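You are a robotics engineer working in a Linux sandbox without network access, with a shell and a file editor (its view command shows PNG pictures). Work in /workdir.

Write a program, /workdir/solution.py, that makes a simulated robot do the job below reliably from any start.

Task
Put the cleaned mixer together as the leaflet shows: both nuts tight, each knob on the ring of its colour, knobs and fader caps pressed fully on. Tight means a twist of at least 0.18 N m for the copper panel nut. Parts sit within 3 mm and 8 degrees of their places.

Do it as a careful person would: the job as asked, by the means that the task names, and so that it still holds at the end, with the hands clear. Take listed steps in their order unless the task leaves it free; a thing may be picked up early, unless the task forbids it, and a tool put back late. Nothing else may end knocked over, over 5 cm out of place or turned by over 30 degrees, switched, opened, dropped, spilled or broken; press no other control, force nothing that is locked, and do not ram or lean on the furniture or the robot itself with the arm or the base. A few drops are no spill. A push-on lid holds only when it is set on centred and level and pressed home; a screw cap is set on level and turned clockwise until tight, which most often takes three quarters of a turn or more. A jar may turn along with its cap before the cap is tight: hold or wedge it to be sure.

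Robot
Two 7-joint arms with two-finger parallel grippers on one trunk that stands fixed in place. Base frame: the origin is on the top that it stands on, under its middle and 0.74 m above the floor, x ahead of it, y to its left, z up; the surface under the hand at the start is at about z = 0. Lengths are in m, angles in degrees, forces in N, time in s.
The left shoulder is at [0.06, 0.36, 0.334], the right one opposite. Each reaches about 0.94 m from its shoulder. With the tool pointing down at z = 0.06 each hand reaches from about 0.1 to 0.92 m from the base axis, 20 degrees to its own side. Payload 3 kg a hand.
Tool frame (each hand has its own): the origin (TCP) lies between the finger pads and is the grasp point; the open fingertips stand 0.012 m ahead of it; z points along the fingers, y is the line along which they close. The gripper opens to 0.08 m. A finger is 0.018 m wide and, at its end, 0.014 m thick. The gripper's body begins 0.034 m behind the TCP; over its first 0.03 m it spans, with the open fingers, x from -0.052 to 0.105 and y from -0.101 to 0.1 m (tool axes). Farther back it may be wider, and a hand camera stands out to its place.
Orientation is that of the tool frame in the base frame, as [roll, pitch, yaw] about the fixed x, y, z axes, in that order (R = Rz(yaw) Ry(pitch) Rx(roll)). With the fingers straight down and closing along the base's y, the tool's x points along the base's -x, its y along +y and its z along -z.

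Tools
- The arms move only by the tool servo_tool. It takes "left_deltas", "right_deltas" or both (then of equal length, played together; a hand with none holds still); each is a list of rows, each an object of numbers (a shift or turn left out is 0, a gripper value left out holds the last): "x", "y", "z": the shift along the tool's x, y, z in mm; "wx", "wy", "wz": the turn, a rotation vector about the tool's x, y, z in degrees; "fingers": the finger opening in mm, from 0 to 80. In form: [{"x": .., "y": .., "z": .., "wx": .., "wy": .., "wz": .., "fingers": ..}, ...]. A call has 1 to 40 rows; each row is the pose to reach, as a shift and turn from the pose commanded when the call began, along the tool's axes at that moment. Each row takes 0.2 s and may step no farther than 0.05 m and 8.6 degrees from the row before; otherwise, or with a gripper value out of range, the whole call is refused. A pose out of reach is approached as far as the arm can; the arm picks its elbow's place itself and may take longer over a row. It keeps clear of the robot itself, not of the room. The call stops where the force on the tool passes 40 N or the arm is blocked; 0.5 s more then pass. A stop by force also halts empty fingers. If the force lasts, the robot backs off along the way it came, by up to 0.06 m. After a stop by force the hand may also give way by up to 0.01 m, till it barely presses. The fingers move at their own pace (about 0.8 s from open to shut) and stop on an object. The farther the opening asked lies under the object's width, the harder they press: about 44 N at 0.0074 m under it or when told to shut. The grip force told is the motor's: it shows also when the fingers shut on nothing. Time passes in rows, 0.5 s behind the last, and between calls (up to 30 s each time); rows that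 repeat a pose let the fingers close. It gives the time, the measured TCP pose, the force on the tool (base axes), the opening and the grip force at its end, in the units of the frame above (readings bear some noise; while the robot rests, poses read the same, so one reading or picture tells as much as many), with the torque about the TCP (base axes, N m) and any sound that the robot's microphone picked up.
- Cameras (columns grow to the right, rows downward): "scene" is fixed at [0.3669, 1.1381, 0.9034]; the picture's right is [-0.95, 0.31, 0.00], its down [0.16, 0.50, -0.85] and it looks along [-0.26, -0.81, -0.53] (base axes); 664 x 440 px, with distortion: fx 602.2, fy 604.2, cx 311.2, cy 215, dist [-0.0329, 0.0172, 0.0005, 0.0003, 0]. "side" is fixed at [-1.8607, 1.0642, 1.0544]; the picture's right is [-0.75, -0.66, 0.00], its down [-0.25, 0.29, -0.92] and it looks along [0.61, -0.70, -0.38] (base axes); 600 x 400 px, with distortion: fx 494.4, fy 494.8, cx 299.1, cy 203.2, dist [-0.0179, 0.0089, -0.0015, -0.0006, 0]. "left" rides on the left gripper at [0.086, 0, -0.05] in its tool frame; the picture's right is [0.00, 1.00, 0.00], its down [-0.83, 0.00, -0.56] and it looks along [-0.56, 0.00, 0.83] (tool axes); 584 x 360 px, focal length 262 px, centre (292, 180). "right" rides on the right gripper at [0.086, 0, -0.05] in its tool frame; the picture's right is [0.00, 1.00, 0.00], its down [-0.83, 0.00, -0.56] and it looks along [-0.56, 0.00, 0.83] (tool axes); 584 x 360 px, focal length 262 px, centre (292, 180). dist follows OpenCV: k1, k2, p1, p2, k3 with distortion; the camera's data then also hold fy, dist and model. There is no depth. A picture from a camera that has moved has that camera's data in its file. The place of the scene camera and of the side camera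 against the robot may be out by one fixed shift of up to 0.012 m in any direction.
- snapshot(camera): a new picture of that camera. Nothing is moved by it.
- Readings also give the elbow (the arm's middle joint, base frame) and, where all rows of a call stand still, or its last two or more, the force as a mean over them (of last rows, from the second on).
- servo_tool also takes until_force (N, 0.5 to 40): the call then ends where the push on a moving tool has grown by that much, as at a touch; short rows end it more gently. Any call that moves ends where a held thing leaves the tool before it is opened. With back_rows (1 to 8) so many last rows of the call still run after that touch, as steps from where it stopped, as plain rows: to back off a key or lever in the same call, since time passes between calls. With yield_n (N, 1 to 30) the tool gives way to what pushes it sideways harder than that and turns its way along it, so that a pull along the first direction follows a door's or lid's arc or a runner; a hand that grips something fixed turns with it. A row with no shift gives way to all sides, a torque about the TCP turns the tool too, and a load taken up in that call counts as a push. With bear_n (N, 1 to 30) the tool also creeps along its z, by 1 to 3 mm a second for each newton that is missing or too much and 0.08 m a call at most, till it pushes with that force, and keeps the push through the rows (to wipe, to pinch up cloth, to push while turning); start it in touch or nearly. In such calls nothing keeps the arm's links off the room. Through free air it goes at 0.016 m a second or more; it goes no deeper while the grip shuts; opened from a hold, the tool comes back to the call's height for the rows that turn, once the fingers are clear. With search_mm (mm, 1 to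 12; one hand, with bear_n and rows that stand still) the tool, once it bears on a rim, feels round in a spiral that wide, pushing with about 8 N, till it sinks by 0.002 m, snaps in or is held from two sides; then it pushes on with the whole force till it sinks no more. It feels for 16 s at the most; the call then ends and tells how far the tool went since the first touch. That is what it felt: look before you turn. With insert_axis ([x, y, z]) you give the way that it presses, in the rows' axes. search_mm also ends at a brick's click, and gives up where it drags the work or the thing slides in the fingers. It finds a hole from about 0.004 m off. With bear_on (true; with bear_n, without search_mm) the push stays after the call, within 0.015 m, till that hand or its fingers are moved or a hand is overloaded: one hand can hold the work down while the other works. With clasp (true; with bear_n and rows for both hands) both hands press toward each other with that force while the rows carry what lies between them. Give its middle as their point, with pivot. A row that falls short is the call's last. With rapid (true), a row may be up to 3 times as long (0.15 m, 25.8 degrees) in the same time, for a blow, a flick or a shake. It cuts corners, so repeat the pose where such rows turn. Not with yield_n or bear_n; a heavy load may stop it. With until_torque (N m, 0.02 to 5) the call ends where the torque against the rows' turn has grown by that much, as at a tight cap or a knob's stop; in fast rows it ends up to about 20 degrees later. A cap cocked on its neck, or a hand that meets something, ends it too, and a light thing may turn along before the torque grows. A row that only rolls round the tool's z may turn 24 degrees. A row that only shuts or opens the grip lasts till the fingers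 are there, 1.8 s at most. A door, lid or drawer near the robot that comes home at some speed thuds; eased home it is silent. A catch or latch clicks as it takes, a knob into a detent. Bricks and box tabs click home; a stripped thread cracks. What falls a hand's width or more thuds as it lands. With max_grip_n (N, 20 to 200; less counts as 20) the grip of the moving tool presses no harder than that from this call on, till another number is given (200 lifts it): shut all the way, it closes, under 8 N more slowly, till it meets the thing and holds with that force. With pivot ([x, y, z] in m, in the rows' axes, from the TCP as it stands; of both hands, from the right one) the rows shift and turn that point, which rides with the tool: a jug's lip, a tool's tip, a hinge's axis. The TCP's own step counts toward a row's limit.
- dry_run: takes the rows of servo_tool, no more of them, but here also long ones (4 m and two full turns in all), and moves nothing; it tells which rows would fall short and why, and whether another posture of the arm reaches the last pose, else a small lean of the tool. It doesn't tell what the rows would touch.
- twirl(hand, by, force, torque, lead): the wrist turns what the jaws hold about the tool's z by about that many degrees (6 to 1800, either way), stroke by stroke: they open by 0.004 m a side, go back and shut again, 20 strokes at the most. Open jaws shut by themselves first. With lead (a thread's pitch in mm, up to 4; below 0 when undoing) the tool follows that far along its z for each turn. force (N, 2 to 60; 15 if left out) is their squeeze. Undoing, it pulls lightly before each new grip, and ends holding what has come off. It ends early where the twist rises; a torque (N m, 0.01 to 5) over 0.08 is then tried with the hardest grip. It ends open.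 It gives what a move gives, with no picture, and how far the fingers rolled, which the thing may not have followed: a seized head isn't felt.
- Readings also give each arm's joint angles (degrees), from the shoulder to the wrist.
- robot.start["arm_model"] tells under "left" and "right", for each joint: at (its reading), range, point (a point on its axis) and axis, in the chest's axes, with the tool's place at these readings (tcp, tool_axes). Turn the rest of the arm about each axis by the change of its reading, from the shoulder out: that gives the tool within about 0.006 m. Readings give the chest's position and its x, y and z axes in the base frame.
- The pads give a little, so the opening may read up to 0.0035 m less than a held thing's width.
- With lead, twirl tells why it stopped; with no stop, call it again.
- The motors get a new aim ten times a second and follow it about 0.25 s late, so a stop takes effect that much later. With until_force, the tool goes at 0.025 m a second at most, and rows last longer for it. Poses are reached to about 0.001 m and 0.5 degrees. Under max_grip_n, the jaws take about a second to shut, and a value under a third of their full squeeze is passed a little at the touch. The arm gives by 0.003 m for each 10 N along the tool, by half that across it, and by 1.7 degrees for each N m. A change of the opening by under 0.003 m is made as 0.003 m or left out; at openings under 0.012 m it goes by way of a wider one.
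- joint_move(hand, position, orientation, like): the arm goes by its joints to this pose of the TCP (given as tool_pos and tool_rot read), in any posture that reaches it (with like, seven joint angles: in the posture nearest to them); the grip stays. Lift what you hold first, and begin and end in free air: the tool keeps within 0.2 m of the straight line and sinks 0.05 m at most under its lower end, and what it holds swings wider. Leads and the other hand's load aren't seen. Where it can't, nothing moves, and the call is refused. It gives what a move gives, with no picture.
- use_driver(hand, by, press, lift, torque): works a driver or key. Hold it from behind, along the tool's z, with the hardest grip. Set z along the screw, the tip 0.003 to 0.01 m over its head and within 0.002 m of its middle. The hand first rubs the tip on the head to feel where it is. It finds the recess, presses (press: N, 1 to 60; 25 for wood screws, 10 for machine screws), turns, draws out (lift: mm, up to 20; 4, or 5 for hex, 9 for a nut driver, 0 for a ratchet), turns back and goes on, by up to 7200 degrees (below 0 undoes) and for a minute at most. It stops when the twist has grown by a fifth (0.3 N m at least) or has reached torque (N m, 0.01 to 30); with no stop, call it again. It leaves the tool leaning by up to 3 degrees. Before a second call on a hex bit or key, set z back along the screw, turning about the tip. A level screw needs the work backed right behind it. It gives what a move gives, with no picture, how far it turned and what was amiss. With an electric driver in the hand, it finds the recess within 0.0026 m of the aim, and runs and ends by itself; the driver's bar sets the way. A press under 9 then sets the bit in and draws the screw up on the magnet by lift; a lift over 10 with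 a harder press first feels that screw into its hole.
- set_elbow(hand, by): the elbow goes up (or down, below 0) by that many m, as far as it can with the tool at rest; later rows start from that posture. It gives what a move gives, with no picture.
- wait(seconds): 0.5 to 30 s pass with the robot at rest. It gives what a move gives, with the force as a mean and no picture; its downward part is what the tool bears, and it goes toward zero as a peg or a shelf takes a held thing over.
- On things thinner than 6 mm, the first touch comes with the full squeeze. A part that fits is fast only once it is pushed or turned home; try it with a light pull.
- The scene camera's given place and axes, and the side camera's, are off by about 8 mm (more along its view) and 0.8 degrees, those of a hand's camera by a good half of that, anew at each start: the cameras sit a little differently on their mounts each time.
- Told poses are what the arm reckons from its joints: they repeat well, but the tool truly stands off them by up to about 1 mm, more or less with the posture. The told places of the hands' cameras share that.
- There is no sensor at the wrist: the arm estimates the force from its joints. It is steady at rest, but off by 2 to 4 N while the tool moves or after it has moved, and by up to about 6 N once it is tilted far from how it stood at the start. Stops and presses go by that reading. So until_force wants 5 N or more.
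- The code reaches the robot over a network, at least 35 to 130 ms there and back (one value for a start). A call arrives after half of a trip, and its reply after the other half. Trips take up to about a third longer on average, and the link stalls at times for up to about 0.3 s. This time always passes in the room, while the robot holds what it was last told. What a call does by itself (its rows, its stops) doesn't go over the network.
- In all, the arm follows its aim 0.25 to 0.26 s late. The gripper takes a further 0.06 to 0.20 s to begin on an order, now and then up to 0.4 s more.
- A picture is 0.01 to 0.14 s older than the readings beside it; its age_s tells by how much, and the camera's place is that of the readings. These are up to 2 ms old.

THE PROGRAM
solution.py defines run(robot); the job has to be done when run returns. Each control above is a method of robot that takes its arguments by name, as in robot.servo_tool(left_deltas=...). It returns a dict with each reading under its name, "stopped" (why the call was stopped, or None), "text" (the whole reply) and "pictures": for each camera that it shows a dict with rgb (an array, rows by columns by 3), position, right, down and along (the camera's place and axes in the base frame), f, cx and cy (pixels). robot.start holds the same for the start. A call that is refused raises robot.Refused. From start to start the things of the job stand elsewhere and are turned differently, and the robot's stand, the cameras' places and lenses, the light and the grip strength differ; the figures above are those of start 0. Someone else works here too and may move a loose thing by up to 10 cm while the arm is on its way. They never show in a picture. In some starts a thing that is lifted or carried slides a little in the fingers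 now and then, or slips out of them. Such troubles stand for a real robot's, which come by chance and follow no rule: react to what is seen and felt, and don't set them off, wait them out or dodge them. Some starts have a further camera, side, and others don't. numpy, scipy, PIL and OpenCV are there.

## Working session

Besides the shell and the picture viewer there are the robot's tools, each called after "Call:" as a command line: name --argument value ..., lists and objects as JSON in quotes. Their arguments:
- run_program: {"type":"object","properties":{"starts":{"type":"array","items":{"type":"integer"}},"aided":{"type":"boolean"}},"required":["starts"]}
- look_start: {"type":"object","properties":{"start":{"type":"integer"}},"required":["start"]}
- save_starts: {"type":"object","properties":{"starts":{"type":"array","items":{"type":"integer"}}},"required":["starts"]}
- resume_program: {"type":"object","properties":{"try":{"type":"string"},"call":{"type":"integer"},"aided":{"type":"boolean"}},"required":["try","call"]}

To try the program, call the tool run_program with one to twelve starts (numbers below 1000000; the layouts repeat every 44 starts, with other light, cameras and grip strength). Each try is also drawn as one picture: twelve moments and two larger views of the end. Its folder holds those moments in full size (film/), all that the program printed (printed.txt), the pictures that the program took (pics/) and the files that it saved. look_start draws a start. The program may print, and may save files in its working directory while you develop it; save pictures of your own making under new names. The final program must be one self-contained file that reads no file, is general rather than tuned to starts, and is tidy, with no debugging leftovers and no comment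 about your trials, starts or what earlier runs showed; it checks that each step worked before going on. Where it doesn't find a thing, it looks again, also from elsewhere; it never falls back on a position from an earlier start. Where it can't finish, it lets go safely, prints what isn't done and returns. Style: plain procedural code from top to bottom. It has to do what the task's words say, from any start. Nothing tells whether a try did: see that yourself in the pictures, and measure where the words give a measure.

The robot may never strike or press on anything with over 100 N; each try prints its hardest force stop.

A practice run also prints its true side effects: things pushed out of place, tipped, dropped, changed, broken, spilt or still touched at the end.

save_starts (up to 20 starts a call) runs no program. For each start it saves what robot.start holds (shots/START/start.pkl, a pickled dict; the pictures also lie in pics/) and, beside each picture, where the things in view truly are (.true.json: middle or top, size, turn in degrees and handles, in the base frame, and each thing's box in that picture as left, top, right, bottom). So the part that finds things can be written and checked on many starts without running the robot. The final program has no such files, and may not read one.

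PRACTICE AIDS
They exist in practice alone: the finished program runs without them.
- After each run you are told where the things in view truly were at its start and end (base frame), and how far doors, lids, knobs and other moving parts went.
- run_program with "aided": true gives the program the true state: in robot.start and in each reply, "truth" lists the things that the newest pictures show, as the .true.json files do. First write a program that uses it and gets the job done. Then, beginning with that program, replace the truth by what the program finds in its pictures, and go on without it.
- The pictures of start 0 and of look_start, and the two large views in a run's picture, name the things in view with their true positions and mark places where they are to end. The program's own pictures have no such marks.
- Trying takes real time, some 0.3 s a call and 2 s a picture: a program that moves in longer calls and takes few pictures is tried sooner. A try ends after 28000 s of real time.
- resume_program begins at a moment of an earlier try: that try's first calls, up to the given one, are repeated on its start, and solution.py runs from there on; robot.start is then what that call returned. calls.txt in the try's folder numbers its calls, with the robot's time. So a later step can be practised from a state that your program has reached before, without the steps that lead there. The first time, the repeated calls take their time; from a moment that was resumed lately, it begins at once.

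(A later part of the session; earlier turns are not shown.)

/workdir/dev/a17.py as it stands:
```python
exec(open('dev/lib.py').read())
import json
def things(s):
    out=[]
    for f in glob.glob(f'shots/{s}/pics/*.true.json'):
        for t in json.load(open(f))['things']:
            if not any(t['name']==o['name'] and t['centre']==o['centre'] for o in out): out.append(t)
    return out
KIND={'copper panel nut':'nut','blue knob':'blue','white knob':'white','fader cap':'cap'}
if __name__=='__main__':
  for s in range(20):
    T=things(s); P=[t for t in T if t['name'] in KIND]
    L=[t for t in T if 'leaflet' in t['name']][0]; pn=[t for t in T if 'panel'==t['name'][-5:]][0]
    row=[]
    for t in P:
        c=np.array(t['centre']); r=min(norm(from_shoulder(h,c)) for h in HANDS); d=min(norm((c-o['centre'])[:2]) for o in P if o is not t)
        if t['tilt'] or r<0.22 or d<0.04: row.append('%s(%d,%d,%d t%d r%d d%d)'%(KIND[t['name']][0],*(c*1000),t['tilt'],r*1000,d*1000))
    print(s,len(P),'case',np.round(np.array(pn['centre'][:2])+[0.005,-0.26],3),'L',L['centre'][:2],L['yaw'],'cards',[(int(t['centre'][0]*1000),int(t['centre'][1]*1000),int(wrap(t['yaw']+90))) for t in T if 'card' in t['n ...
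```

```bash
cd /workdir && cat src/85_large.py src/90_small.py src/99_run.py; cat dev/dbg.py dev/build.sh dev/notes.sh
```

```text
# ------------------------------------------------------------------ cards and panel

MODEL = {'card': CARD, 'panel': PANEL}


def check_hold(robot, grasp, thing):
    """Measures how a card or the panel hangs in the fingers; tells whether it was seen."""
    hand, model = grasp['hand'], MODEL[thing['kind']]
    view, expected = look(robot, hand), tool(hand) @ grasp['held']
    T, share = fit([view], model, expected, (3, 3, 3, 5, 5, 3), (8, 5, 3, 2))
    if share < 0.8:
        starts = [tool(hand) @ pose((x, 0, z), turn('y', angle)) @ grasp['held']
                  for x in (-4 * MM, 4 * MM) for z in (0, 5 * MM) for angle in (0, -8, 8, -16, 16)]
        T, share = max([(T, share)] + [fit([view], model, S, (5, 3, 5, 5, 8, 3), (10, 8, 5, 3, 2)) for S in starts], key=lambda r: r[1])
    note('in hand', six_of(inv(expected) @ T) * [1000, 1000, 1000, 57.3, 57.3, 57.3], round(share, 2), check(thing['kind'], T))
    if share > 0.45:
        grasp['held'] = inv(tool(hand)) @ T
    return share > 0.45


def lower_into(robot, grasp, thing, seat):
    """Brings the held card or panel over its seat and lets it down onto it; tells whether it is down."""
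    hand, kind = grasp['hand'], thing['kind']
    move(robot, {hand: raised(tool(hand), 0.035)}, 0.008)
    for shift in ((0, 0), (0, 0), (1, 1), (-1, -1), (1, -1), (-1, 1)):
        if not still_held(robot, grasp):
            return False
        check_hold(robot, grasp, thing)
        aim = seat @ pose((*np.multiply(shift, 0.8 * MM), 0))
        if not carry(robot, grasp, thing, raised(aim, 0.025) @ inv(grasp['held'])) or not check_hold(robot, grasp, thing):
            continue
        goal = aim @ inv(grasp['held'])
        if tilt_of(goal @ pose(rot=DOWN)) > 25 or settle(robot, hand, raised(goal, max(0.025, tool(hand)[2, 3] - goal[2, 3]))):
            return False
        lower(robot, hand, raised(goal, 0.017), 0.004)
        height = lower(robot, hand, goal, MM, 3 * MM)
        note('down to %.1f' % (height / MM))
        if height > 2 * MM and holding(hand):
            feel_for_hole(robot, hand, 6)
        if tool(hand)[2, 3] - goal[2, 3] < 2 * MM and holding(hand):
            return True
        move(robot, {hand: raised(tool(hand), 0.03)}, 0.005)
    return False


def give_back(robot, grasp, thing):
    """Lays a card or the panel down again where it was taken from; if it has slipped, notes where."""
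    hand = grasp['hand']
    if holding(hand):
        goal = squared('cap', thing['pose'], UP) @ inv(grasp['held'])
        if thing['pose'][2, 3] < PANEL_Z + 0.003 and carry(robot, grasp, thing, raised(goal, 0.03)):
            lower(robot, hand, goal, 0.002, 3 * MM)
        else:
            put_under(robot, grasp, thing)
    T = tool(hand) @ grasp['held']
    thing['pose'] = raised(T, min(0, ground(relief(without=[thing]), T[:3, 3]) + 0.002 - T[2, 3]))
    let_go(robot, grasp, 0.016)


def is_seated(robot, hand, thing, seat):
    """Looks whether the card or panel lies in its seat, and notes its pose."""
    view = view_of(robot, hand, seat[:3, 3], 0.17 if thing['kind'] == 'card' else 0.21, 0, 20)
    T, share = fit([view], MODEL[thing['kind']], seat, (10, 10, 5, 5, 5, 5))
    thing['pose'] = T if share > 0.6 else seat
    worst = norm(apply(T, MODEL[thing['kind']]['edges'][:, :3]) - apply(seat, MODEL[thing['kind']]['edges'][:, :3])).max()
    note('seated?', thing['kind'], show(T), 'seat', show(seat), round(share, 2), 'worst %.1f' % (worst / MM), check(thing['kind'], T))
    return share > 0.6 and worst < 3.5 * MM


def fit_card(robot, y):
    near = apply(SCENE['case'], (0, -0.3, 0))
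    for _ in range(8):
        if not SCENE['cards'] and not find_cards(robot, near):
            return False
        card = min(SCENE['cards'], key=lambda c: c.get('trouble', 0) + gap(c['pose'], SCENE['case'])[0])
        grasp = pick_up(robot, card, seat_on(SCENE['case'], 'card', (0, y)))
        if isinstance(grasp, dict):
            seat = seat_on(MEASURED[grasp['hand'], 'case'], 'card', (0, y))
            if lower_into(robot, grasp, card, seat):
                let_go(robot, grasp, 0.016)
                if is_seated(robot, grasp['hand'], card, seat):
                    drop_from(SCENE['cards'], card)
                    SCENE['fitted'].append(dict(card, pose=seat))
                    return True
            else:
                give_back(robot, grasp, card)
        near = card['pose'][:3, 3]
        card.update(trouble=card.get('trouble', 0) + (grasp == 'blocked'), failed=[])
        if grasp != 'blocked':
            drop_from(SCENE['cards'], card)
            find_cards(robot, near, len(SCENE['cards']) + 1)
    return False


def fit_panel(robot):
    panel = SCENE['panel']
    for _ in range(6):
        grasp = pick_up(robot, panel, seat_on(SCENE['case'], 'panel', (0, 0)))
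        if isinstance(grasp, dict):
            seat = seat_on(MEASURED[grasp['hand'], 'case'], 'panel', (0, 0))
            if lower_into(robot, grasp, panel, seat):
                let_go(robot, grasp, 0.02)
                if is_seated(robot, grasp['hand'], panel, seat):
                    return True
            else:
                give_back(robot, grasp, panel)
        panel['failed'] = []
        if not find_panel(robot, hand_for(panel['pose'][:3, 3] + (0, 0.1, 0))):
            return False
    return False


# ------------------------------------------------------------------ nuts, knobs and caps

TIGHT = 0.2         # N m
NUT_GRIP = 32       # N; at this squeeze the fingers slip round a nut before they overtighten it


def check_small_hold(robot, grasp, part):
    """Measures how a small part sits in the fingers."""
    hand, kind, held = grasp['hand'], part['kind'], grasp['held']
    view, T = look(robot, hand), tool(hand)
    patch = evidence(view, kind, (T @ held)[:3, 3])
    if patch is None:
        return

    def score(places, turns):
        moved = norm(places - held[:3, 3]) / MM + 0.3 * np.degrees(norm(Rotation.from_matrix(turns @ held[:3, :3].T).as_rotvec()))
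        return cover(patch, SKIN[kind], apply(T, places), T[:3, :3] @ turns)[0] - 0.008 * moved

    before = score(held[None, :3, 3], held[None, :3, :3])[0]
    after, best = improve(score, held, (2, 0.1, 2, 0.5, 8, 0.5), 12, 48)
    LOG[-1].update(held=held, kind=kind)
    note('in hand', kind, (best - held)[:3, 3] / MM, 'turn %.0f' % gap(held, best)[1], '%.2f -> %.2f' % (before, after), check(kind, T @ held))
    if after > before + 0.05:
        grasp['held'] = best if gap(held, best)[1] > 6 else pose(best[:3, 3], held[:3, :3])


def bring_on(robot, grasp, part, seat):
    """Lowers the held part onto its stud, shaft or lever; gives the tool's pose for the part home, or None."""
    hand, kind = grasp['hand'], part['kind']
    rests = (8.5 if kind == 'nut' else 5) * MM
    for shift in ((0, 0), (1, 0), (-1, 0)):
        goal = tool_at_seat(hand, kind, grasp['held'], seat)
        if not carry(robot, grasp, part, raised(goal, 0.03)):
            return None
        check_small_hold(robot, grasp, part)
        goal = tool_at_seat(hand, kind, grasp['held'], seat @ pose((*np.multiply(shift, 2 * MM), 0)))
        settle(robot, hand, raised(goal, tool(hand)[2, 3] - goal[2, 3]))
        lower(robot, hand, raised(goal, 0.016), 0.004)
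        height = lower(robot, hand, goal, MM, 4 * MM)
        note('rests at %.1f' % (height / MM))
        found = True
        if holding(hand) and (height > rests or kind == 'nut'):
            found = feel_for_hole(robot, hand, 6)
            note('after search %.1f' % ((tool(hand)[2, 3] - goal[2, 3]) / MM), (tool(hand) - goal)[:2, 3] / MM)
        if not holding(hand):
            return None
        if tool(hand)[2, 3] - goal[2, 3] < rests and (found or kind != 'nut'):
            return goal
        move(robot, {hand: raised(goal, 0.03)}, 0.005)
    return None


def press_home(robot, grasp, part, seat):
    """Puts a knob or cap on and presses till it snaps."""
    hand, sounds = grasp['hand'], len(HEARD)
    goal = bring_on(robot, grasp, part, seat)
    if goal is None:
        return False
    for force in (20, 28, 30):
        servo(robot, {hand: [{}] * 5}, bear_n=force)
        if any('snap' in sound for sound in HEARD[sounds:]):
            break
    note('pressed to %.1f' % ((tool(hand)[2, 3] - goal[2, 3]) / MM), HEARD[sounds:])
    let_go(robot, grasp)
    if not any('snap' in sound for sound in HEARD[sounds:]):
        top = raised(seat, SIZE[part['kind']][2] / 2) @ downward((0, 0, 0.012), 0)
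        move(robot, {hand: raised(top, 0.02)}, 0.02, 0)
        grip(robot, hand, 0)
        lower(robot, hand, top, 0.002, 3 * MM)
        move(robot, {hand: raised(top, -0.013)}, MM, until_force=30)
        note('fingertip press', HEARD[sounds:])
        rise(robot, hand, 0.04)
    return True


def twist(robot, hand, degrees, rows, **options):
    """Turns the tool clockwise, following the thread; tells whether the torque stopped it."""
    steps = np.linspace(0, degrees, rows + 1)[1:].tolist()
    reply = servo(robot, {hand: [{'wz': angle, 'z': angle / 360} for angle in steps]}, **options)
    return 'torque' in (reply['stopped'] or '')


def regrip(robot, hand, T):
    """Opens, turns back and takes the nut again at T, arriving clockwise so that the wrist's friction is settled."""
    grip(robot, hand, 0.031)
    twist(robot, hand, wrap(lean_and_roll(tool(hand))[1] - lean_and_roll(T)[1]) - 5, 5)
    move(robot, {hand: T}, 0.005)
    grip(robot, hand, 0, max_grip_n=NUT_GRIP)


def screw_on(robot, grasp, nut, seat):
    """Puts a nut on its stud and turns it till it is tight."""
    hand = grasp['hand']
    goal = bring_on(robot, grasp, nut, seat)
    if goal is None:
        return False
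    axis = (tool(hand) @ grasp['held'])[:2, 3]
    home = downward((*axis, seat[2, 3] + 7.5 * MM), yaw_of(seat) + STROKE / 2)
    for stroke in range(40):
        start = raised(home, max(0, 5.5 - stroke * STROKE / 360) * MM)
        if stroke:
            regrip(robot, hand, start)
        if abs(opening(hand) - grasp['width']) > 2.5 * MM:
            note('nut lost', opening(hand))
            return False
        if stroke == 6 and not move(robot, {hand: raised(start, 6 * MM)}, MM, until_force=7):
            note('nut not on its thread')
            return False
        if stroke == 6:
            regrip(robot, hand, start)
        if twist(robot, hand, STROKE, 5 if stroke < 18 else 12, **({} if stroke < 18 else {'until_torque': TIGHT})):
            regrip(robot, hand, start)
            twist(robot, hand, 40, 10)
            regrip(robot, hand, start)
            if twist(robot, hand, 50, 20, until_torque=TIGHT):
                note('tight after', stroke, 'strokes')
                let_go(robot, grasp)
                return True
    note('nut never got tight')
    let_go(robot, grasp)
    return False


def clear_round(robot, part):
    """Takes away the nearest neighbour of a part that the hand cannot get at."""
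    for other in sorted(SCENE['loose'], key=lambda p: gap(p['pose'], part['pose'])[0])[1:4]:
        grasp = gap(other['pose'], part['pose'])[0] < 0.11 and pick_up(robot, other, None)
        if isinstance(grasp, dict):
            set_down(robot, grasp, other)
            return


def ease(part):
    column = min(norm(from_shoulder(hand, part['pose'][:3, 3])) for hand in HANDS)
    return part.get('trouble', 0) + 3 * (part['sure'] < 0.45) + tilt_of(part['pose']) / 360 - column


def fit_small(robot, kind, place):
    near = SCENE['case'][:3, 3] - (0.17, 0, 0)
    for _ in range(12):
        if not loose(kind) and not find_part(robot, kind, near):
            return False
        part = min(loose(kind), key=ease)
        TAG[0] = kind
        grasp = pick_up(robot, part, seat_on(SCENE['panel']['pose'], kind, place))
        near = part['pose'][:3, 3]
        if isinstance(grasp, dict):
            hand = grasp['hand']
            seat = seat_on(MEASURED[hand, 'panel'], kind, place)
            if grasp['straight'] and (screw_on if kind == 'nut' else press_home)(robot, grasp, part, seat):
                drop_from(SCENE['loose'], part)
                SCENE['fitted'].append({'kind': kind, 'pose': seat, 'place': place})
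                return True
            near = tool(hand)[:3, 3]
            if holding(hand) and set_down(robot, grasp, part):
                continue
            near = tool(hand)[:3, 3]
        if grasp in ('blocked', 'missed'):
            part.update(trouble=part.get('trouble', 0) + 1, failed=[])
            if all(other.get('trouble') for other in loose(kind)):
                clear_round(robot, part)
        else:
            note('lost', kind, 'near', near)
            drop_from(SCENE['loose'], part)
            look_round(robot, near)
    return False


# ------------------------------------------------------------------ the job

SMALL_STEPS = [('nut', stud) for stud in STUDS] + \
              [(kind, (x, y)) for kind, x in (('blue', BLUE_X), ('white', WHITE_X), ('cap', LEVER_X)) for y in CHANNELS]
NAMES = {'nut': 'nut', 'blue': 'blue knob', 'white': 'white knob', 'cap': 'fader cap'}


def prepare(robot):
    """Finds the large things and calibrates both cameras; gives what went wrong, or None."""
    views = find_layout(robot)
    if views is None:
        return 'the case and the panel were not found'
    for hand in HANDS:
        if not calibrate(robot, hand) or measure(robot, hand, 'case') is None:
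            return 'the case and the panel could not be measured'
        SCENE['case'] = pose((*MEASURED[hand, 'case'][:2, 3], BOARD_Z + RAIL_Z), turn('z', yaw_of(MEASURED[hand, 'case'])))
    SCENE['leaflet'] = leaflet_in(views, SCENE['case'])
    for view in views:
        add_cards(view)
    return None


def assemble(robot):
    """Does the leaflet's steps in their order; gives the first that could not be done, or None."""
    trouble = prepare(robot)
    if trouble:
        return trouble
    checkpoint('cards')
    for y in reversed(CHANNELS):
        if not fit_card(robot, y):
            return f'the card of the channel at {y} mm is not in its place'
    checkpoint('panel')
    if not fit_panel(robot):
        return 'the panel is not seated'
    checkpoint('survey')
    return finish(robot)


def finish(robot):
    if any(measure(robot, hand, 'panel') is None for hand in reversed(HANDS)):
        return 'the seated panel could not be measured'
    if not SCENE['loose']:
        TAG[0] = 'survey'
        survey(robot)
    for k, (kind, place) in enumerate(SMALL_STEPS):
        if any(p.get('place') == place for p in SCENE['fitted']): continue
        checkpoint('step%d' % k)
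        if not fit_small(robot, kind, place):
            return f'the {NAMES[kind]} at {place} mm is not on'
    TAG[0] = 'final'
    views = [view_of(robot, 'left', SCENE['panel']['pose'][:3, 3], 0.2, yaw, pitch) for yaw, pitch in ((0, 8), (0, 30))]
    note('final', [(p['kind'], round(support(p, views) or -9, 2)) for p in SCENE['fitted'] if p['kind'] != 'card'])
    return None


def run(robot):
    robot = begin(robot)
    try:
        if NOW['clock'] > 1:
            restore(STATE)
            trouble = resume(robot)
        else:
            trouble = assemble(robot)
        for hand in HANDS:
            park(robot, hand)
        print('not done: ' + trouble if trouble else 'done')
        note('END', trouble)
    except Exception:
        note(traceback.format_exc()); print(traceback.format_exc()[-300:])
    finally:
        dump()
import pickle, time, base64, zlib, traceback
np.set_printoptions(precision=2, suppress=True, linewidth=200)
LOG = []
OUT = []
DBG = {'calls': 0, 'truth': None}
class Proxy:
    def __init__(self, robot):
        self._r = robot; self.start = robot.start; self.Refused = robot.Refused
    def __getattr__(self, name):
        f = getattr(self._r, name)
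        def g(**kw):
            DBG['calls'] += 1
            try:
                r = f(**kw)
            except self.Refused as e:
                note('  REFUSED', name, str(e)[:300]); raise
            if r.get('truth'): DBG['truth'] = r['truth']
            if name not in ('snapshot', 'servo_tool', 'dry_run'):
                NOW.update(r); h = kw.get('hand', 'left')
                note('  ' + name, {k: (np.round(v, 3).tolist() if k in ('position', 'orientation', 'like') else v) for k, v in kw.items() if k not in ('orientation', 'like')}, 'stopped:', r['stopped'], 'pos', np.array(r[h + '_tool_pos']) * 1000, 'F', r[h + '_ft_force'], 'M', r[h + '_moment'], 'w', r[h + '_gripper_width'], 'q', r[h + '_joint angles'], extra_text(r))
            return r
        return g
def begin(robot):
    OUT[:] = [open('notes.txt', 'w')]
    NOW.update(robot.start)
    MOUNT.update(left=np.eye(4), right=np.eye(4))
    DBG['truth'] = DBG['truth0'] = robot.start.get('truth')
    return Proxy(robot)
TAG = ['']
def note(*a):
    if OUT:
        print('[%6.1f #%d]' % (NOW.get('clock', 0), DBG['calls']), *a, file=OUT[0], flush=True)
    else:
        print(*a)
def extra_text(reply):
    return ' | '.join([l for l in reply['text'].split('\n') if l.split(':')[0] not in KNOWN and 'joints allow' not in l and 'stops so far' not in l and 'mean force' not in l and l != reply['stopped']])[:500]
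def trace(rows, options, reply):
    if reply['stopped'] or set(options) - {'until_force', 'max_grip_n'} or DBG.get('verbose') or list(rows.values())[0][-1].get('wz', 0) > 30 and 'x' not in list(rows.values())[0][-1]:
        h = list(rows)[0]
        note('  servo', list(rows), len(rows[h]), options, 'stopped:', short(reply['stopped']), 'pos', np.array(reply[h + '_tool_pos']) * 1000, 'F', reply[h + '_ft_force'], 'M', reply[h + '_moment'], 'w', reply[h + '_gripper_width'], reply[h + '_gripper_force'])
    if extra_text(reply): note('   text:', extra_text(reply))
KNOWN = {'head pan, tilt', 'clock', 'chest position', 'chest axes', 'truth'} | {h + k for h in ('left', 'right') for k in ('_tool_pos', '_tool_rot', '_ft_force', '_moment', '_gripper_width', '_gripper_force', '_joint angles', '_elbow')}
def record(view, pic):
    d = {k: v for k, v in view.items() if k not in ('rgb', 'light')}
    d.update(raw=np.asarray(pic['rgb']), tag=TAG[0], clock=NOW.get('clock'), mount=MOUNT.get(view['hand']), truth=DBG['truth'], q=NOW[view['hand'] + '_joint angles'], call=DBG['calls'])
    view['id'] = d['id'] = len(LOG)
    LOG.append(d)
def dump(**extra):
    pickle.dump(dict(views=LOG[:40], mount=dict(MOUNT), scene=slim(), measured=MEASURED, **extra), open('log.pkl', 'wb'))
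    for k in range(40, len(LOG), 40): pickle.dump(LOG[k:k + 40], open('log_%03d.pkl' % k, 'wb'))
def checkpoint(name):
    note('CHECKPOINT', name)
    pickle.dump(dict(mount=dict(MOUNT), scene=slim(), measured=MEASURED, calls=DBG['calls'], now={k: v for k, v in NOW.items() if k not in ('pictures', 'text')}, truth0=DBG['truth0']), open('cp_%s.pkl' % name, 'wb'))
def restore(blob):
    d = pickle.loads(zlib.decompress(base64.b64decode(blob)))
    MOUNT.update(d['mount']); SCENE.update(d['scene']); MEASURED.update(d.get('measured', {})); DBG['calls'] = d['calls']; DBG['truth0'] = d['truth0']
    for k, v in d['now'].items(): NOW.setdefault(k, v)
def show(T):
    return '(%.1f %.1f %.1f | yaw %.1f tilt %.1f)' % (*(T[:3, 3] * 1000), yaw_of(T), tilt_of(T))
def truth_near(name, xyz):
    ts = [t for t in DBG['truth'] or [] if name in t['name']]
    if not ts: return None
    t = min(ts, key=lambda t: norm(np.array(t['centre']) - xyz))
    return t['centre'], t['yaw'], t['tilt']
def load(run):
    D = pickle.load(open(run + '/log.pkl', 'rb'))
    for f in sorted(glob.glob(run + '/log_*.pkl')): D['views'] += pickle.load(open(f, 'rb'))
    MOUNT.update(D['mount']); SCENE.update(D.get('scene', {}))
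    for v in D['views']:
        v.update(develop(v['raw']))
    return D
def short(s):
    return s and s.split('; the commanded')[0].replace('the force on the tool changed by as much as was asked', 'touch').replace('stopped in ', '')

def slim():
    return {k: [dict(t, views=[]) if 'views' in t else t for t in v] if isinstance(v, list) else v for k, v in SCENE.items()}
def describe(T):
    ln, roll = lean_and_roll(T)
    return '(%.0f %.0f %.1f yaw %.0f pitch %.0f)' % (*(T[:3, 3] * 1000), roll, np.degrees(ln @ turn('z', roll)[:, 1]))
TRUE_NAME = {'nut': 'panel nut', 'blue': 'blue knob', 'white': 'white knob', 'cap': 'fader cap', 'card': 'card', 'panel': 'mixer panel'}
def check(kind, T):
    c = apply(T, {'card': (0, 0, 0.0175), 'panel': (0, 0, 0.0135)}.get(kind, (0, 0, 0)))
    t = truth_near(TRUE_NAME[kind], c)
    return '' if t is None else 'TRUE-est %s tilt %d/%d%s' % (np.round((np.array(t[0]) - c) * 1000, 1), t[2], tilt_of(T), ' dyaw %.0f' % wrap(t[1] + 90 - yaw_of(T), 180) if kind in ('card', 'panel', 'cap') else '')
def resume(robot):
    if sum(p['kind'] == 'card' for p in SCENE['fitted']) < 3:
        for y in reversed(CHANNELS):
            if not fit_card(robot, y): return 'card'
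        checkpoint('panel')
    if gap(SCENE['panel']['pose'], SCENE['case'])[0] > 0.04:
        if not fit_panel(robot): return 'panel'
        checkpoint('survey')
    return finish(robot)
#!/bin/bash
# build.sh main.py [checkpoint.pkl] : development build
cd /workdir; cat src/*.py dev/dbg.py > solution.py
if [ -n "$2" ]; then python3 -c "
import sys,zlib,base64,pickle
b=open('$2','rb').read(); print('STATE =',repr(base64.b64encode(zlib.compress(b)).decode())); print('call',pickle.loads(b)['calls'],file=sys.stderr)" >> solution.py; else echo "STATE = None" >> solution.py; fi
cat "$1" >> solution.py; python3 -c "import ast;ast.parse(open('solution.py').read())"
#!/bin/bash
# notes.sh run [from-call] [to-call] [width]: condensed notes
python3 - "$@" <<'PY'
import sys,re
a=sys.argv; lo=int(a[2]) if len(a)>2 else 0; hi=int(a[3]) if len(a)>3 else 10**9; W=int(a[4]) if len(a)>4 else 170
n=0; c=0; last=None
for l in open('/workdir/runs/'+a[1]+'/notes.txt'):
    m=re.match(r'\[ *([\d.]+) #(\d+)\]',l)
    if m: c=int(m[2])
    if not lo<=c<=hi: continue
    if 'dry run fails' in l: n+=1; continue
    if n: print('   (%d dry runs failed)'%n); n=0
    l=re.sub(r"np.float64|servo |stopped: |\(\w+ hand\)|, 'insert_axis': \[.*?\]|'","",l.rstrip())
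    l=re.sub(r' +',' ',l)
    body=l.split(']',1)[-1]
    if body!=last: print(l[:W])
    last=body
PY
```

View /workdir/start0/pics/000_scene.png

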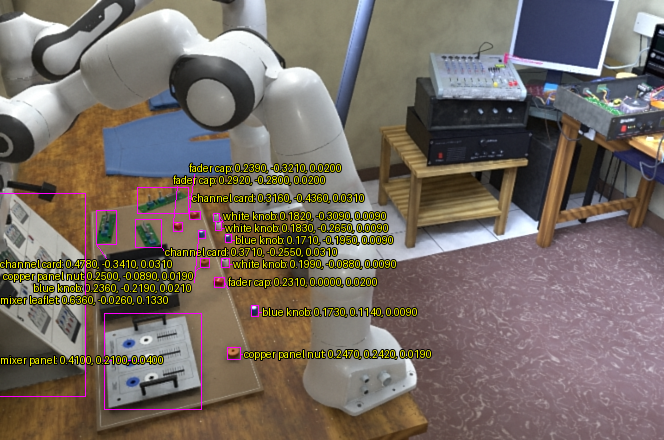

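```bash
cd /workdir && ls runs; cat dev/a30.py; cat dev/lib.py; cat dev/fake.py; ls runs/015_start9; nproc; free -g
```

```text
002_start1
003_start0
004_start0
005_start10
005_start15
005_start17
005_start2
005_start6
005_start8
006_start0
006_start1
006_start3
006_start4
007_start0
007_start3
008_start0
008_start16
008_start3
009_start3
010_start0
011_start3
012_start3
013_start19
013_start4
013_start9
014_start19
015_start1
015_start14
015_start15
015_start18
015_start19
015_start3
015_start4
015_start9
016_start3
exec(open('dev/lib.py').read())
D=load('runs/015_start9'); MEASURED.update(D['measured'])
fitted=[p for p in SCENE['fitted'] if p['kind']!='card']
V=[v for v in D['views'] if 'held' in v]; ims=[]
for h in HANDS: print(h, show(MEASURED[h,'panel']))
for k,v in enumerate(V):
    base=MEASURED[v['hand'],'panel']
    boxes=PANEL['boxes']+[box((x-3,x+3),(y-3,y+3),(0,14)) for x in (BLUE_X,WHITE_X) for y in CHANNELS]+[box((-45,-35),(y-1.5,y+1.5),(0,14)) for y in CHANNELS]
    for p in fitted[:k]:
        c=np.r_[p['place'],SEAT_Z[p['kind']]/MM]; s=SIZE[p['kind']]/MM/2
        boxes.append(box(*zip(c-s,c+s)))
    c=apply(inv(base),(v['tool']@v['held'])[:3,3])/MM; boxes.append(box(*zip(c-11,c+11)))
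    M=dict(PANEL,boxes=boxes)
    out=[]
    for off in ((0,0,0),(4,-3,1.5)):
        T,share=fit([v],M,base@pose((off[0]*MM,off[1]*MM,0),turn('z',off[2])),(8,8,0.5,0.15,0.15,3),(12,8,5,3,2))
        seat=fitted[k]['place']+(0,)
        out.append('%s %.2f yaw %.2f'%((apply(T,np.array(seat)*MM)-apply(base,np.array(seat)*MM))/MM,share,yaw_of(T)))
    tr=[t for t in v['truth'] if t['name']=='mixer panel']
    print(k,v['kind'],v['hand'],describe(v['tool']),len(find_edges(v,M,T,2)[0]),out,tr and tr[0]['centre'])
    if k in (0,2,6,8,9,10): ims.append(overlay(v,M,T,1))
save('pics/a.png',tile(ims,2))
import glob
for _f in sorted(glob.glob('/workdir/src/*.py')) + ['/workdir/dev/dbg.py']:
    exec(compile(open(_f).read(), _f, 'exec'))
def save(f, im): cv2.imwrite(f, np.ascontiguousarray(np.clip(im, 0, 255).astype(np.uint8)[..., ::-1]))
def tile(ims, cols):
    H = max(i.shape[0] for i in ims); W = max(i.shape[1] for i in ims)
    M = np.zeros(((len(ims) + cols - 1) // cols * H, cols * W, 3), np.uint8)
    for k, i in enumerate(ims): M[k // cols * H:k // cols * H + i.shape[0], k % cols * W:k % cols * W + i.shape[1]] = np.clip(i, 0, 255)
    return M
def overlay(view, model, T, sc=2, finder=None):
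    im = cv2.resize(np.clip(view['rgb'], 0, 255).astype(np.uint8), None, fx=sc, fy=sc, interpolation=cv2.INTER_CUBIC)
    hits = (finder or find_edges)(view, model, T, 2)
    if len(hits[0]):
        r = misses(view, hits, T)
        for p, ok, e in zip(project(view, apply(T, hits[0])), hits[3], r):
            cv2.circle(im, tuple(np.round((p + 0.5) * sc - 0.5).astype(int).tolist()), 1, (255, 255, 0) if ok and abs(e) < 1 else (255, 0, 255), -1)
    return im
def old_views(run, tag, hand):
    out = []
    for l in pickle.load(open(run + '/log.pkl', 'rb')):
        if l['tag'] == tag and l['h'] == hand:
            pic = l['pic']
            axes = Rotation.from_matrix(np.array([pic['right'], pic['down'], pic['along']]).T).as_matrix()
            out.append({'hand': hand, 'rgb': cv2.GaussianBlur(np.asarray(pic['rgb'], np.float32), (0, 0), 0.6), 'told': pose(pic['position'], axes), 'f': pic['f'], 'centre': np.array([pic['cx'], pic['cy']]) - 0.5, 'tool': pose(l['pos'], turn('xyz', l['rot'])), 'opening': l['w']})
    return out
exec(open('dev/a17.py').read().split("if __name__")[0])
import sys
class Fake:
    class Refused(Exception): pass
    def __init__(s, start):
        s.start = start; s.T = {h: pose(start[h+'_tool_pos'], turn('xyz', start[h+'_tool_rot'])) for h in HANDS}; s.w = {h: 0.08 for h in HANDS}; s.clock = 0; s.width = 0.014; s.turned = 0
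    def reply(s, stopped=None, text=''):
        r = {'clock': s.clock, 'stopped': stopped, 'text': text}
        for h in HANDS:
            r.update({h+'_tool_pos': s.T[h][:3,3].tolist(), h+'_tool_rot': Rotation.from_matrix(s.T[h][:3,:3]).as_euler('xyz', degrees=True).tolist(), h+'_gripper_width': s.w[h], h+'_gripper_force': 0, h+'_ft_force': [0,0,0], h+'_moment': [0,0,0], h+'_joint angles': [0]*7})
        return r
    def servo_tool(s, **kw):
        text = ''; stopped = None
        for h in HANDS:
            rows = kw.get(h+'_deltas')
            if not rows: continue
            assert 1 <= len(rows) <= 40, len(rows)
            prev = np.eye(4); T0 = s.T[h]
            for r in rows:
                D = pose(np.array([r.get(k,0) for k in 'xyz'])*MM, spin(np.radians([r.get(k,0) for k in ('wx','wy','wz')])))
                d, a = gap(prev, D); six = six_of(inv(prev) @ D)
                roll_only = d < 0.0012 and norm(six[3:5]) < 0.005
                if d > 0.05 or a > (24 if roll_only else 8.6): print('REFUSED step', d, a, six); traceback.print_stack(limit=4)
                prev = D
                if 'fingers' in r:
                    assert 0 <= r['fingers'] <= 80, r
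                    s.w[h] = r['fingers']*MM if r['fingers'] > 0 else s.width
            s.T[h] = T0 @ prev; n = len(rows)
        s.clock += 0.2*n + 0.6
        if kw.get('bear_n', 0) >= 20: text = 'heard: snap'
        if 'until_torque' in kw:
            s.turned += 1
            if s.turned > 6: stopped = 'torque'
            if s.turned > 7: s.turned = 0
        return s.reply(stopped, text)
    def dry_run(s, **kw):
        for v in kw.values(): assert len(v) <= 40, len(v)
        return {'text': 'every row'}
    def wait(s, seconds): return s.reply()
s = int(sys.argv[1]); fake = Fake(pickle.load(open(f'shots/{s}/start.pkl','rb')))
robot = Proxy(fake); NOW.update(fake.start); MOUNT.update(left=np.eye(4), right=np.eye(4))
TT = things(s); pn = [t for t in TT if t['name'][-5:] == 'panel'][0]; L = [t for t in TT if 'leaflet' in t['name']][0]
case = pose((pn['centre'][0]+0.005, pn['centre'][1]-0.26, 0.030)); rest = pose((*pn['centre'][:2], PANEL_Z))
SCENE.update(case=case, rest=rest, panel={'kind':'panel','pose':rest}, leaflet=pose((L['centre'][0]-0.097, L['centre'][1], 0)))
for t in TT:
    if 'card' in t['name']: SCENE['cards'].append({'kind':'card','pose':pose((*t['centre'][:2], BOARD_Z+PCB), turn('z', t['yaw']+90))})
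    if t['name'] in KIND: SCENE['loose'].append({'kind':KIND[t['name']],'pose':pose(t['centre'], turn('z', t['yaw']+90) @ turn('x', t['tilt'])), 'sure':0.7, 'views':[]})
for h in HANDS: MEASURED[h,'case'] = case; MEASURED[h,'panel'] = seat_on(case,'panel',(0,0))
def look(robot, hand): return None
def inspect(robot, hand, thing): return True
def check_hold(*a): return True
def check_small_hold(*a): return True
def is_seated(robot, hand, thing, seat): thing['pose'] = seat; return True
def checkpoint(n): note('CP', n, 'cpu %.0f' % time.process_time())
def support(*a): return 1
def trace(*a): pass
_ff = first_feasible
def first_feasible(robot, options, thing, seat=None):
    t = time.time(); g = _ff(robot, options, thing, seat)
    if g and 'width' in g: fake.width = g['width']
    if time.time()-t > 1: note('  first_feasible %.1f s of %d' % (time.time()-t, len(options)))
    return g
def feel_for_hole(*a): pass
_lower = lower
def lower(robot, hand, T, step, beyond=0.0): return _lower(robot, hand, T, step)
_move = move
def move(robot, goals, step=0.04, fingers=None, **o):
    r = _move(robot, goals, step, fingers, **o)
    return 'touch' if sys._getframe(1).f_code.co_name == 'screw_on' else r
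print(resume(robot), NOW['clock'], DBG['calls'])
calls.txt
cp_cards.pkl
cp_panel.pkl
cp_step0.pkl
cp_step1.pkl
cp_step10.pkl
cp_step2.pkl
cp_step3.pkl
cp_step4.pkl
cp_step5.pkl
cp_step6.pkl
cp_step7.pkl
cp_step8.pkl
cp_step9.pkl
cp_survey.pkl
film.png
log.pkl
notes.txt
printed.txt
solution.py
2
               total        used        free      shared  buff/cache   available
Mem:               3           0           3           0           0           3
Swap:              0           0           0
```

```bash
cd /workdir && dev/notes.sh 015_start9 100 330 200 | head -150
```

```text
[ 170.7 #101] inspect panel (408.8 259.5 25.4 | yaw -0.3 tilt 0.1) 0 TRUE-est [1.1 0.5 1.1] tilt 0/0 dyaw 0
[ 170.7 #102] grasp panel left (409 352 49.4 yaw -0 pitch 0) straight cost -9 open 30
[ 176.8 #105] gripped 8.7 for 9.0 26.1 off [-0.34 0.03 0.42]
[ 178.6 #107] in hand [ 0.01 1.14 -4.31 2.49 -0.05 -0.03] 0.98 TRUE-est [ 1.2 -0.3 0.4] tilt 3/2 dyaw 0
[ 182.6 #110] in hand [-0.08 0.2 -0.75 0.6 -0.01 -0.09] 1.0 TRUE-est [ 1.4 -0. 0.5] tilt 0/0 dyaw 0
[ 191.2 #114] [left] 22 {until_force: 7} row 21 : touch pos [414.2 92.7 77.9] F [0.2, 0.6, -1.7] M [0.24, 0.01, 0.07] w 0.009 26.5
[ 191.2 #114] down to 0.9
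[ 195.6 #118] seated? panel (414.7 0.0 53.3 | yaw -0.2 tilt 0.1) seat (414.1 -0.0 52.5 | yaw -0.3 tilt 0.0) 0.84 worst 1.3 TRUE-est [ 0.3 -0. 1.2] tilt 0/0 dyaw 0
[ 195.6 #118] CHECKPOINT survey
[ 207.9 #124] measured panel right (415.5 -0.0 54.4 | yaw 0.2 tilt 0.2) 0.86
[ 221.0 #130] measured panel left (414.7 -0.0 53.3 | yaw -0.3 tilt 0.1) 0.86
[ 244.9 #142] found nut (267.2 85.2 19.0 | yaw -28.7 tilt 0.0) 0.9
[ 244.9 #142] found blue (260.8 -307.8 21.0 | yaw 24.0 tilt 0.0) 0.87
[ 244.9 #142] found cap (260.1 -379.0 19.5 | yaw 30.5 tilt 0.0) 0.85
[ 244.9 #142] found blue (274.6 325.6 21.0 | yaw 27.5 tilt 0.0) 0.85
[ 244.9 #142] found nut (244.3 -123.8 19.0 | yaw 8.8 tilt 0.0) 0.78
[ 244.9 #142] found cap (243.3 -17.6 19.5 | yaw -154.8 tilt 0.0) 0.77
[ 244.9 #142] found cap (179.1 -265.0 7.5 | yaw -21.0 tilt 0.0) 0.76
[ 244.9 #142] found blue (276.9 12.1 21.0 | yaw -21.7 tilt 0.0) 0.74
[ 244.9 #142] found white (263.0 178.7 21.0 | yaw -5.8 tilt 0.0) 0.67
[ 244.9 #142] found white (242.9 138.0 21.0 | yaw 7.4 tilt 0.0) 0.66
[ 244.9 #142] found white (190.7 68.1 9.0 | yaw -26.0 tilt 0.0) 0.45
[ 244.9 #142] found nut (201.8 -342.5 11.8 | yaw 92.0 tilt 90.0) 0.38
[ 244.9 #142] rejected nut (203.3 -516.3 11.8 | yaw 87.9 tilt 90.0) 0.33
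[ 244.9 #142] rejected nut (316.8 -536.3 11.8 | yaw 85.2 tilt 90.0) 0.26
[ 244.9 #142] rejected nut (68.3 -256.2 -1.4 | yaw -21.8 tilt 90.0) 0.24
[ 244.9 #142] rejected cap (276.1 11.1 22.2 | yaw 92.9 tilt 16.7) 0.21
[ 244.9 #142] CHECKPOINT step0
[ 244.9 #143] grasp nut right (267 85 26.5 yaw 60 pitch 0) straight cost 11 open 35
[ 270.5 #145] inspect nut (267.8 85.1 19.0 | yaw 1.7 tilt 0.0) 1.0 TRUE-est [ 0.2 -0.1 -0. ] tilt 0/0
[ 270.5 #146] grasp nut right (268 85 26.5 yaw 60 pitch 0) straight cost 11 open 35
[ 278.5 #149] gripped 23.0 for 22.6 25.5 off [-0.3 -0.25 0.5 ]
[ 282.8 #152] in hand nut [-0.71 0.03 0.98] turn 0 0.96 -> 1.01 TRUE-est [-0.2 -0. -0.3] tilt 0/0
[ 290.1 #156] [right] 22 {until_force: 7} row 12 : touch pos [481.3 -91.1 75.5] F [-0.6, 0.6, 2.2] M [0.1, 0.01, -0.01] w 0.0228 25.9
[ 291.7 #157] [right] 11 {until_force: 7} row 5 : touch pos [481.3 -91.1 75.4] F [-0.4, 0.8, 2.4] M [-0.02, 0.01, 0.02] w 0.0228 26.0
[ 291.7 #157] rests at 5.7
[ 296.7 #158] [right] 3 {bear_n: 6, search_mm: 4} row 3 : it sank and bears again, or is held from two sides pos [481.4 -91.1 75.3] F [-0.4, 0.9, 2.9] M [-0.11, 0.01, 0.02] w 0.0228 26.2
[ 296.7 #158] text: the right tool went since the first touch: [0.0, 0.0, -0.0001]
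[ 296.7 #158] after search 5.6 [-0.16 -0.1 ]
[ 298.4 #159] [right] 5 {} None pos [481.3 -91.5 75. ] F [-1.6, 0.6, 1.1] M [0.01, -0.08, 0.07] w 0.0228 25.9
[ 305.6 #164] [right] 5 {} None pos [481.8 -91.6 74.7] F [-2.0, -5.2, 2.7] M [0.27, -0.08, -0.01] w 0.0228 25.8
[ 312.9 #169] [right] 5 {} None pos [481.3 -91.6 74.5] F [-2.2, -1.5, 2.2] M [-0.13, -0.11, 0.08] w 0.0228 26.1
[ 319.9 #174] [right] 5 {} None pos [481.4 -91.8 73.9] F [0.7, -5.9, 1.4] M [0.06, -0.29, 0.0] w 0.0228 26.0
[ 327.5 #179] [right] 5 {} None pos [481.3 -91.6 73.6] F [-2.1, 0.3, 3.4] M [-0.05, -0.12, 0.02] w 0.0228 26.1
[ 334.5 #184] [right] 5 {} None pos [481.6 -91.7 73.5] F [-3.0, -2.4, 2.7] M [-0.04, -0.16, -0.01] w 0.0228 26.8
[ 341.3 #189] [right] 7 {until_force: 7} row 4 : touch pos [481.2 -91.1 73.4] F [-0.5, -0.1, 2.9] M [-0.1, 0.0, -0.04] w 0.0228 26.7
[ 348.5 #194] [right] 5 {} None pos [481.2 -92. 73.1] F [-2.0, -5.2, 1.8] M [0.12, -0.14, 0.0] w 0.0228 25.7
[ 355.5 #199] [right] 5 {} None pos [481.1 -91.9 72.7] F [-1.2, -2.2, 1.6] M [-0.01, 0.02, 0.01] w 0.0228 25.9
[ 362.7 #204] [right] 5 {} None pos [481.7 -92.3 72.2] F [-1.8, -2.6, 3.5] M [-0.01, -0.09, 0.08] w 0.0228 26.3
[ 370.4 #209] [right] 5 {} None pos [481.5 -92.1 71.9] F [0.1, -3.7, 2.2] M [0.18, -0.04, 0.08] w 0.0228 26.1
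[ 377.4 #214] [right] 5 {} None pos [481.1 -92. 72.4] F [-3.2, 0.4, 3.1] M [-0.03, -0.17, 0.0] w 0.0228 26.1
[ 384.4 #219] [right] 5 {} None pos [481.2 -92.1 72. ] F [-2.0, -2.7, 3.7] M [0.1, -0.12, -0.01] w 0.0228 26.0
[ 391.6 #224] [right] 5 {} None pos [481.7 -92.3 71. ] F [-2.0, -5.3, 3.0] M [-0.03, 0.08, 0.07] w 0.0228 26.5
[ 399.1 #229] [right] 5 {} None pos [481.8 -92.5 71.6] F [-0.7, -1.3, 0.9] M [-0.17, -0.07, 0.12] w 0.0228 25.8
[ 406.1 #234] [right] 5 {} None pos [481.2 -92.3 71.2] F [-2.2, -4.3, 2.5] M [-0.09, 0.01, -0.07] w 0.0228 25.8
[ 413.6 #239] [right] 5 {} None pos [481.2 -92. 70.8] F [-3.3, -1.9, 2.7] M [-0.08, 0.1, 0.03] w 0.0228 25.6
[ 421.0 #244] [right] 5 {} None pos [481.4 -92.2 71. ] F [-3.2, -4.4, 1.4] M [0.11, -0.23, 0.08] w 0.0228 25.9
[ 428.3 #249] [right] 5 {} None pos [481. -91.9 70.3] F [-5.3, -3.3, 2.7] M [0.16, -0.08, 0.01] w 0.0228 26.3
[ 437.1 #254] [right] 12 {until_torque: 0.2} None pos [480.8 -92.2 69.5] F [-1.1, -3.3, 1.5] M [0.14, -0.15, 0.1] w 0.0228 26.2
[ 446.0 #259] [right] 12 {until_torque: 0.2} None pos [481.5 -92.6 69.9] F [-1.7, -4.3, 2.4] M [-0.05, 0.13, 0.11] w 0.0228 25.4
[ 454.9 #264] [right] 12 {until_torque: 0.2} None pos [481.1 -92.3 70. ] F [-5.5, -2.7, 3.3] M [0.05, -0.27, 0.09] w 0.0228 26.3
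[ 463.1 #269] [right] 12 {until_torque: 0.2} row 8 : the torque grew by the amount asked pos [481.7 -91.3 70.1] F [-1.4, 0.2, 0.3] M [0.0, -0.2, 0.0] w 0.0228 25.8
[ 471.8 #274] [right] 10 {} None pos [481.2 -91.3 69.3] F [-2.0, -2.4, 2.3] M [0.18, 0.09, 0.03] w 0.0232 26.4
[ 480.0 #279] [right] 20 {until_torque: 0.2} row 7 : the torque grew by the amount asked pos [481. -90.3 70. ] F [-0.7, -0.1, 1.9] M [0.1, -0.05, 0.15] w 0.0228 26.1
[ 480.0 #279] tight after 21 strokes
[ 482.6 #281] CHECKPOINT step1
[ 489.0 #284] grasp nut left (244 -124 26.5 yaw -90 pitch 0) straight cost 11 open 35
[ 496.8 #287] inspect nut (244.7 -123.4 19.0 | yaw -9.0 tilt 0.0) 0.97 TRUE-est [ 0.3 -0.6 -0. ] tilt 0/0
[ 496.8 #288] grasp nut left (245 -123 26.5 yaw -90 pitch 0) straight cost 11 open 35
[ 504.8 #291] gripped 22.8 for 22.6 26.0 off [-0.21 -0.11 0.1 ]
[ 510.6 #294] in hand nut [ 0.35 -0.04 1.15] turn 1 0.84 -> 0.97 TRUE-est [ 1.3 -0.3 0.2] tilt 0/0
[ 518.0 #298] [left] 22 {until_force: 7} row 13 : touch pos [480.9 90.9 75. ] F [-1.0, -0.1, 1.5] M [0.02, -0.14, 0.09] w 0.0228 26.0
[ 519.2 #299] [left] 11 {until_force: 7} row 3 : touch pos [480.9 90.9 75. ] F [-1.1, 0.3, 1.6] M [0.05, -0.13, 0.09] w 0.0228 26.3
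[ 519.2 #299] rests at 5.9
[ 523.2 #300] [left] 3 {bear_n: 6, search_mm: 4} row 3 : it sank and bears again, or is held from two sides pos [480.6 91. 74.8] F [-1.9, 0.9, 1.7] M [-0.07, -0.15, 0.07] w 0.0228 26.0
[ 523.2 #300] text: the left tool went since the first touch: [-0.0003, 0.0, -0.0001]
[ 523.2 #300] after search 5.7 [-0.93 -0.04]
[ 524.8 #301] [left] 5 {} None pos [480.6 91.2 74.6] F [-0.7, 0.0, 2.2] M [0.08, -0.22, 0.06] w 0.0228 25.5
[ 531.8 #306] [left] 5 {} None pos [480.1 91.7 72.7] F [-1.5, 3.2, 1.0] M [0.08, -0.21, 0.02] w 0.0228 26.0
[ 538.6 #311] [left] 5 {} None pos [480.2 91.6 72.5] F [-1.3, 3.8, -1.0] M [0.05, -0.1, 0.14] w 0.0228 26.1
[ 545.7 #316] [left] 5 {} None pos [480. 91.6 72.5] F [-2.1, 5.8, 0.3] M [0.03, -0.15, 0.01] w 0.0228 26.2
[ 553.1 #321] [left] 5 {} None pos [480. 91.7 72.2] F [-5.8, 2.4, 2.1] M [-0.02, -0.21, -0.11] w 0.0228 25.3
[ 560.7 #326] [left] 5 {} None pos [479.6 91.8 72.1] F [-0.5, 2.9, 1.1] M [-0.02, -0.08, 0.17] w 0.0228 25.7
```

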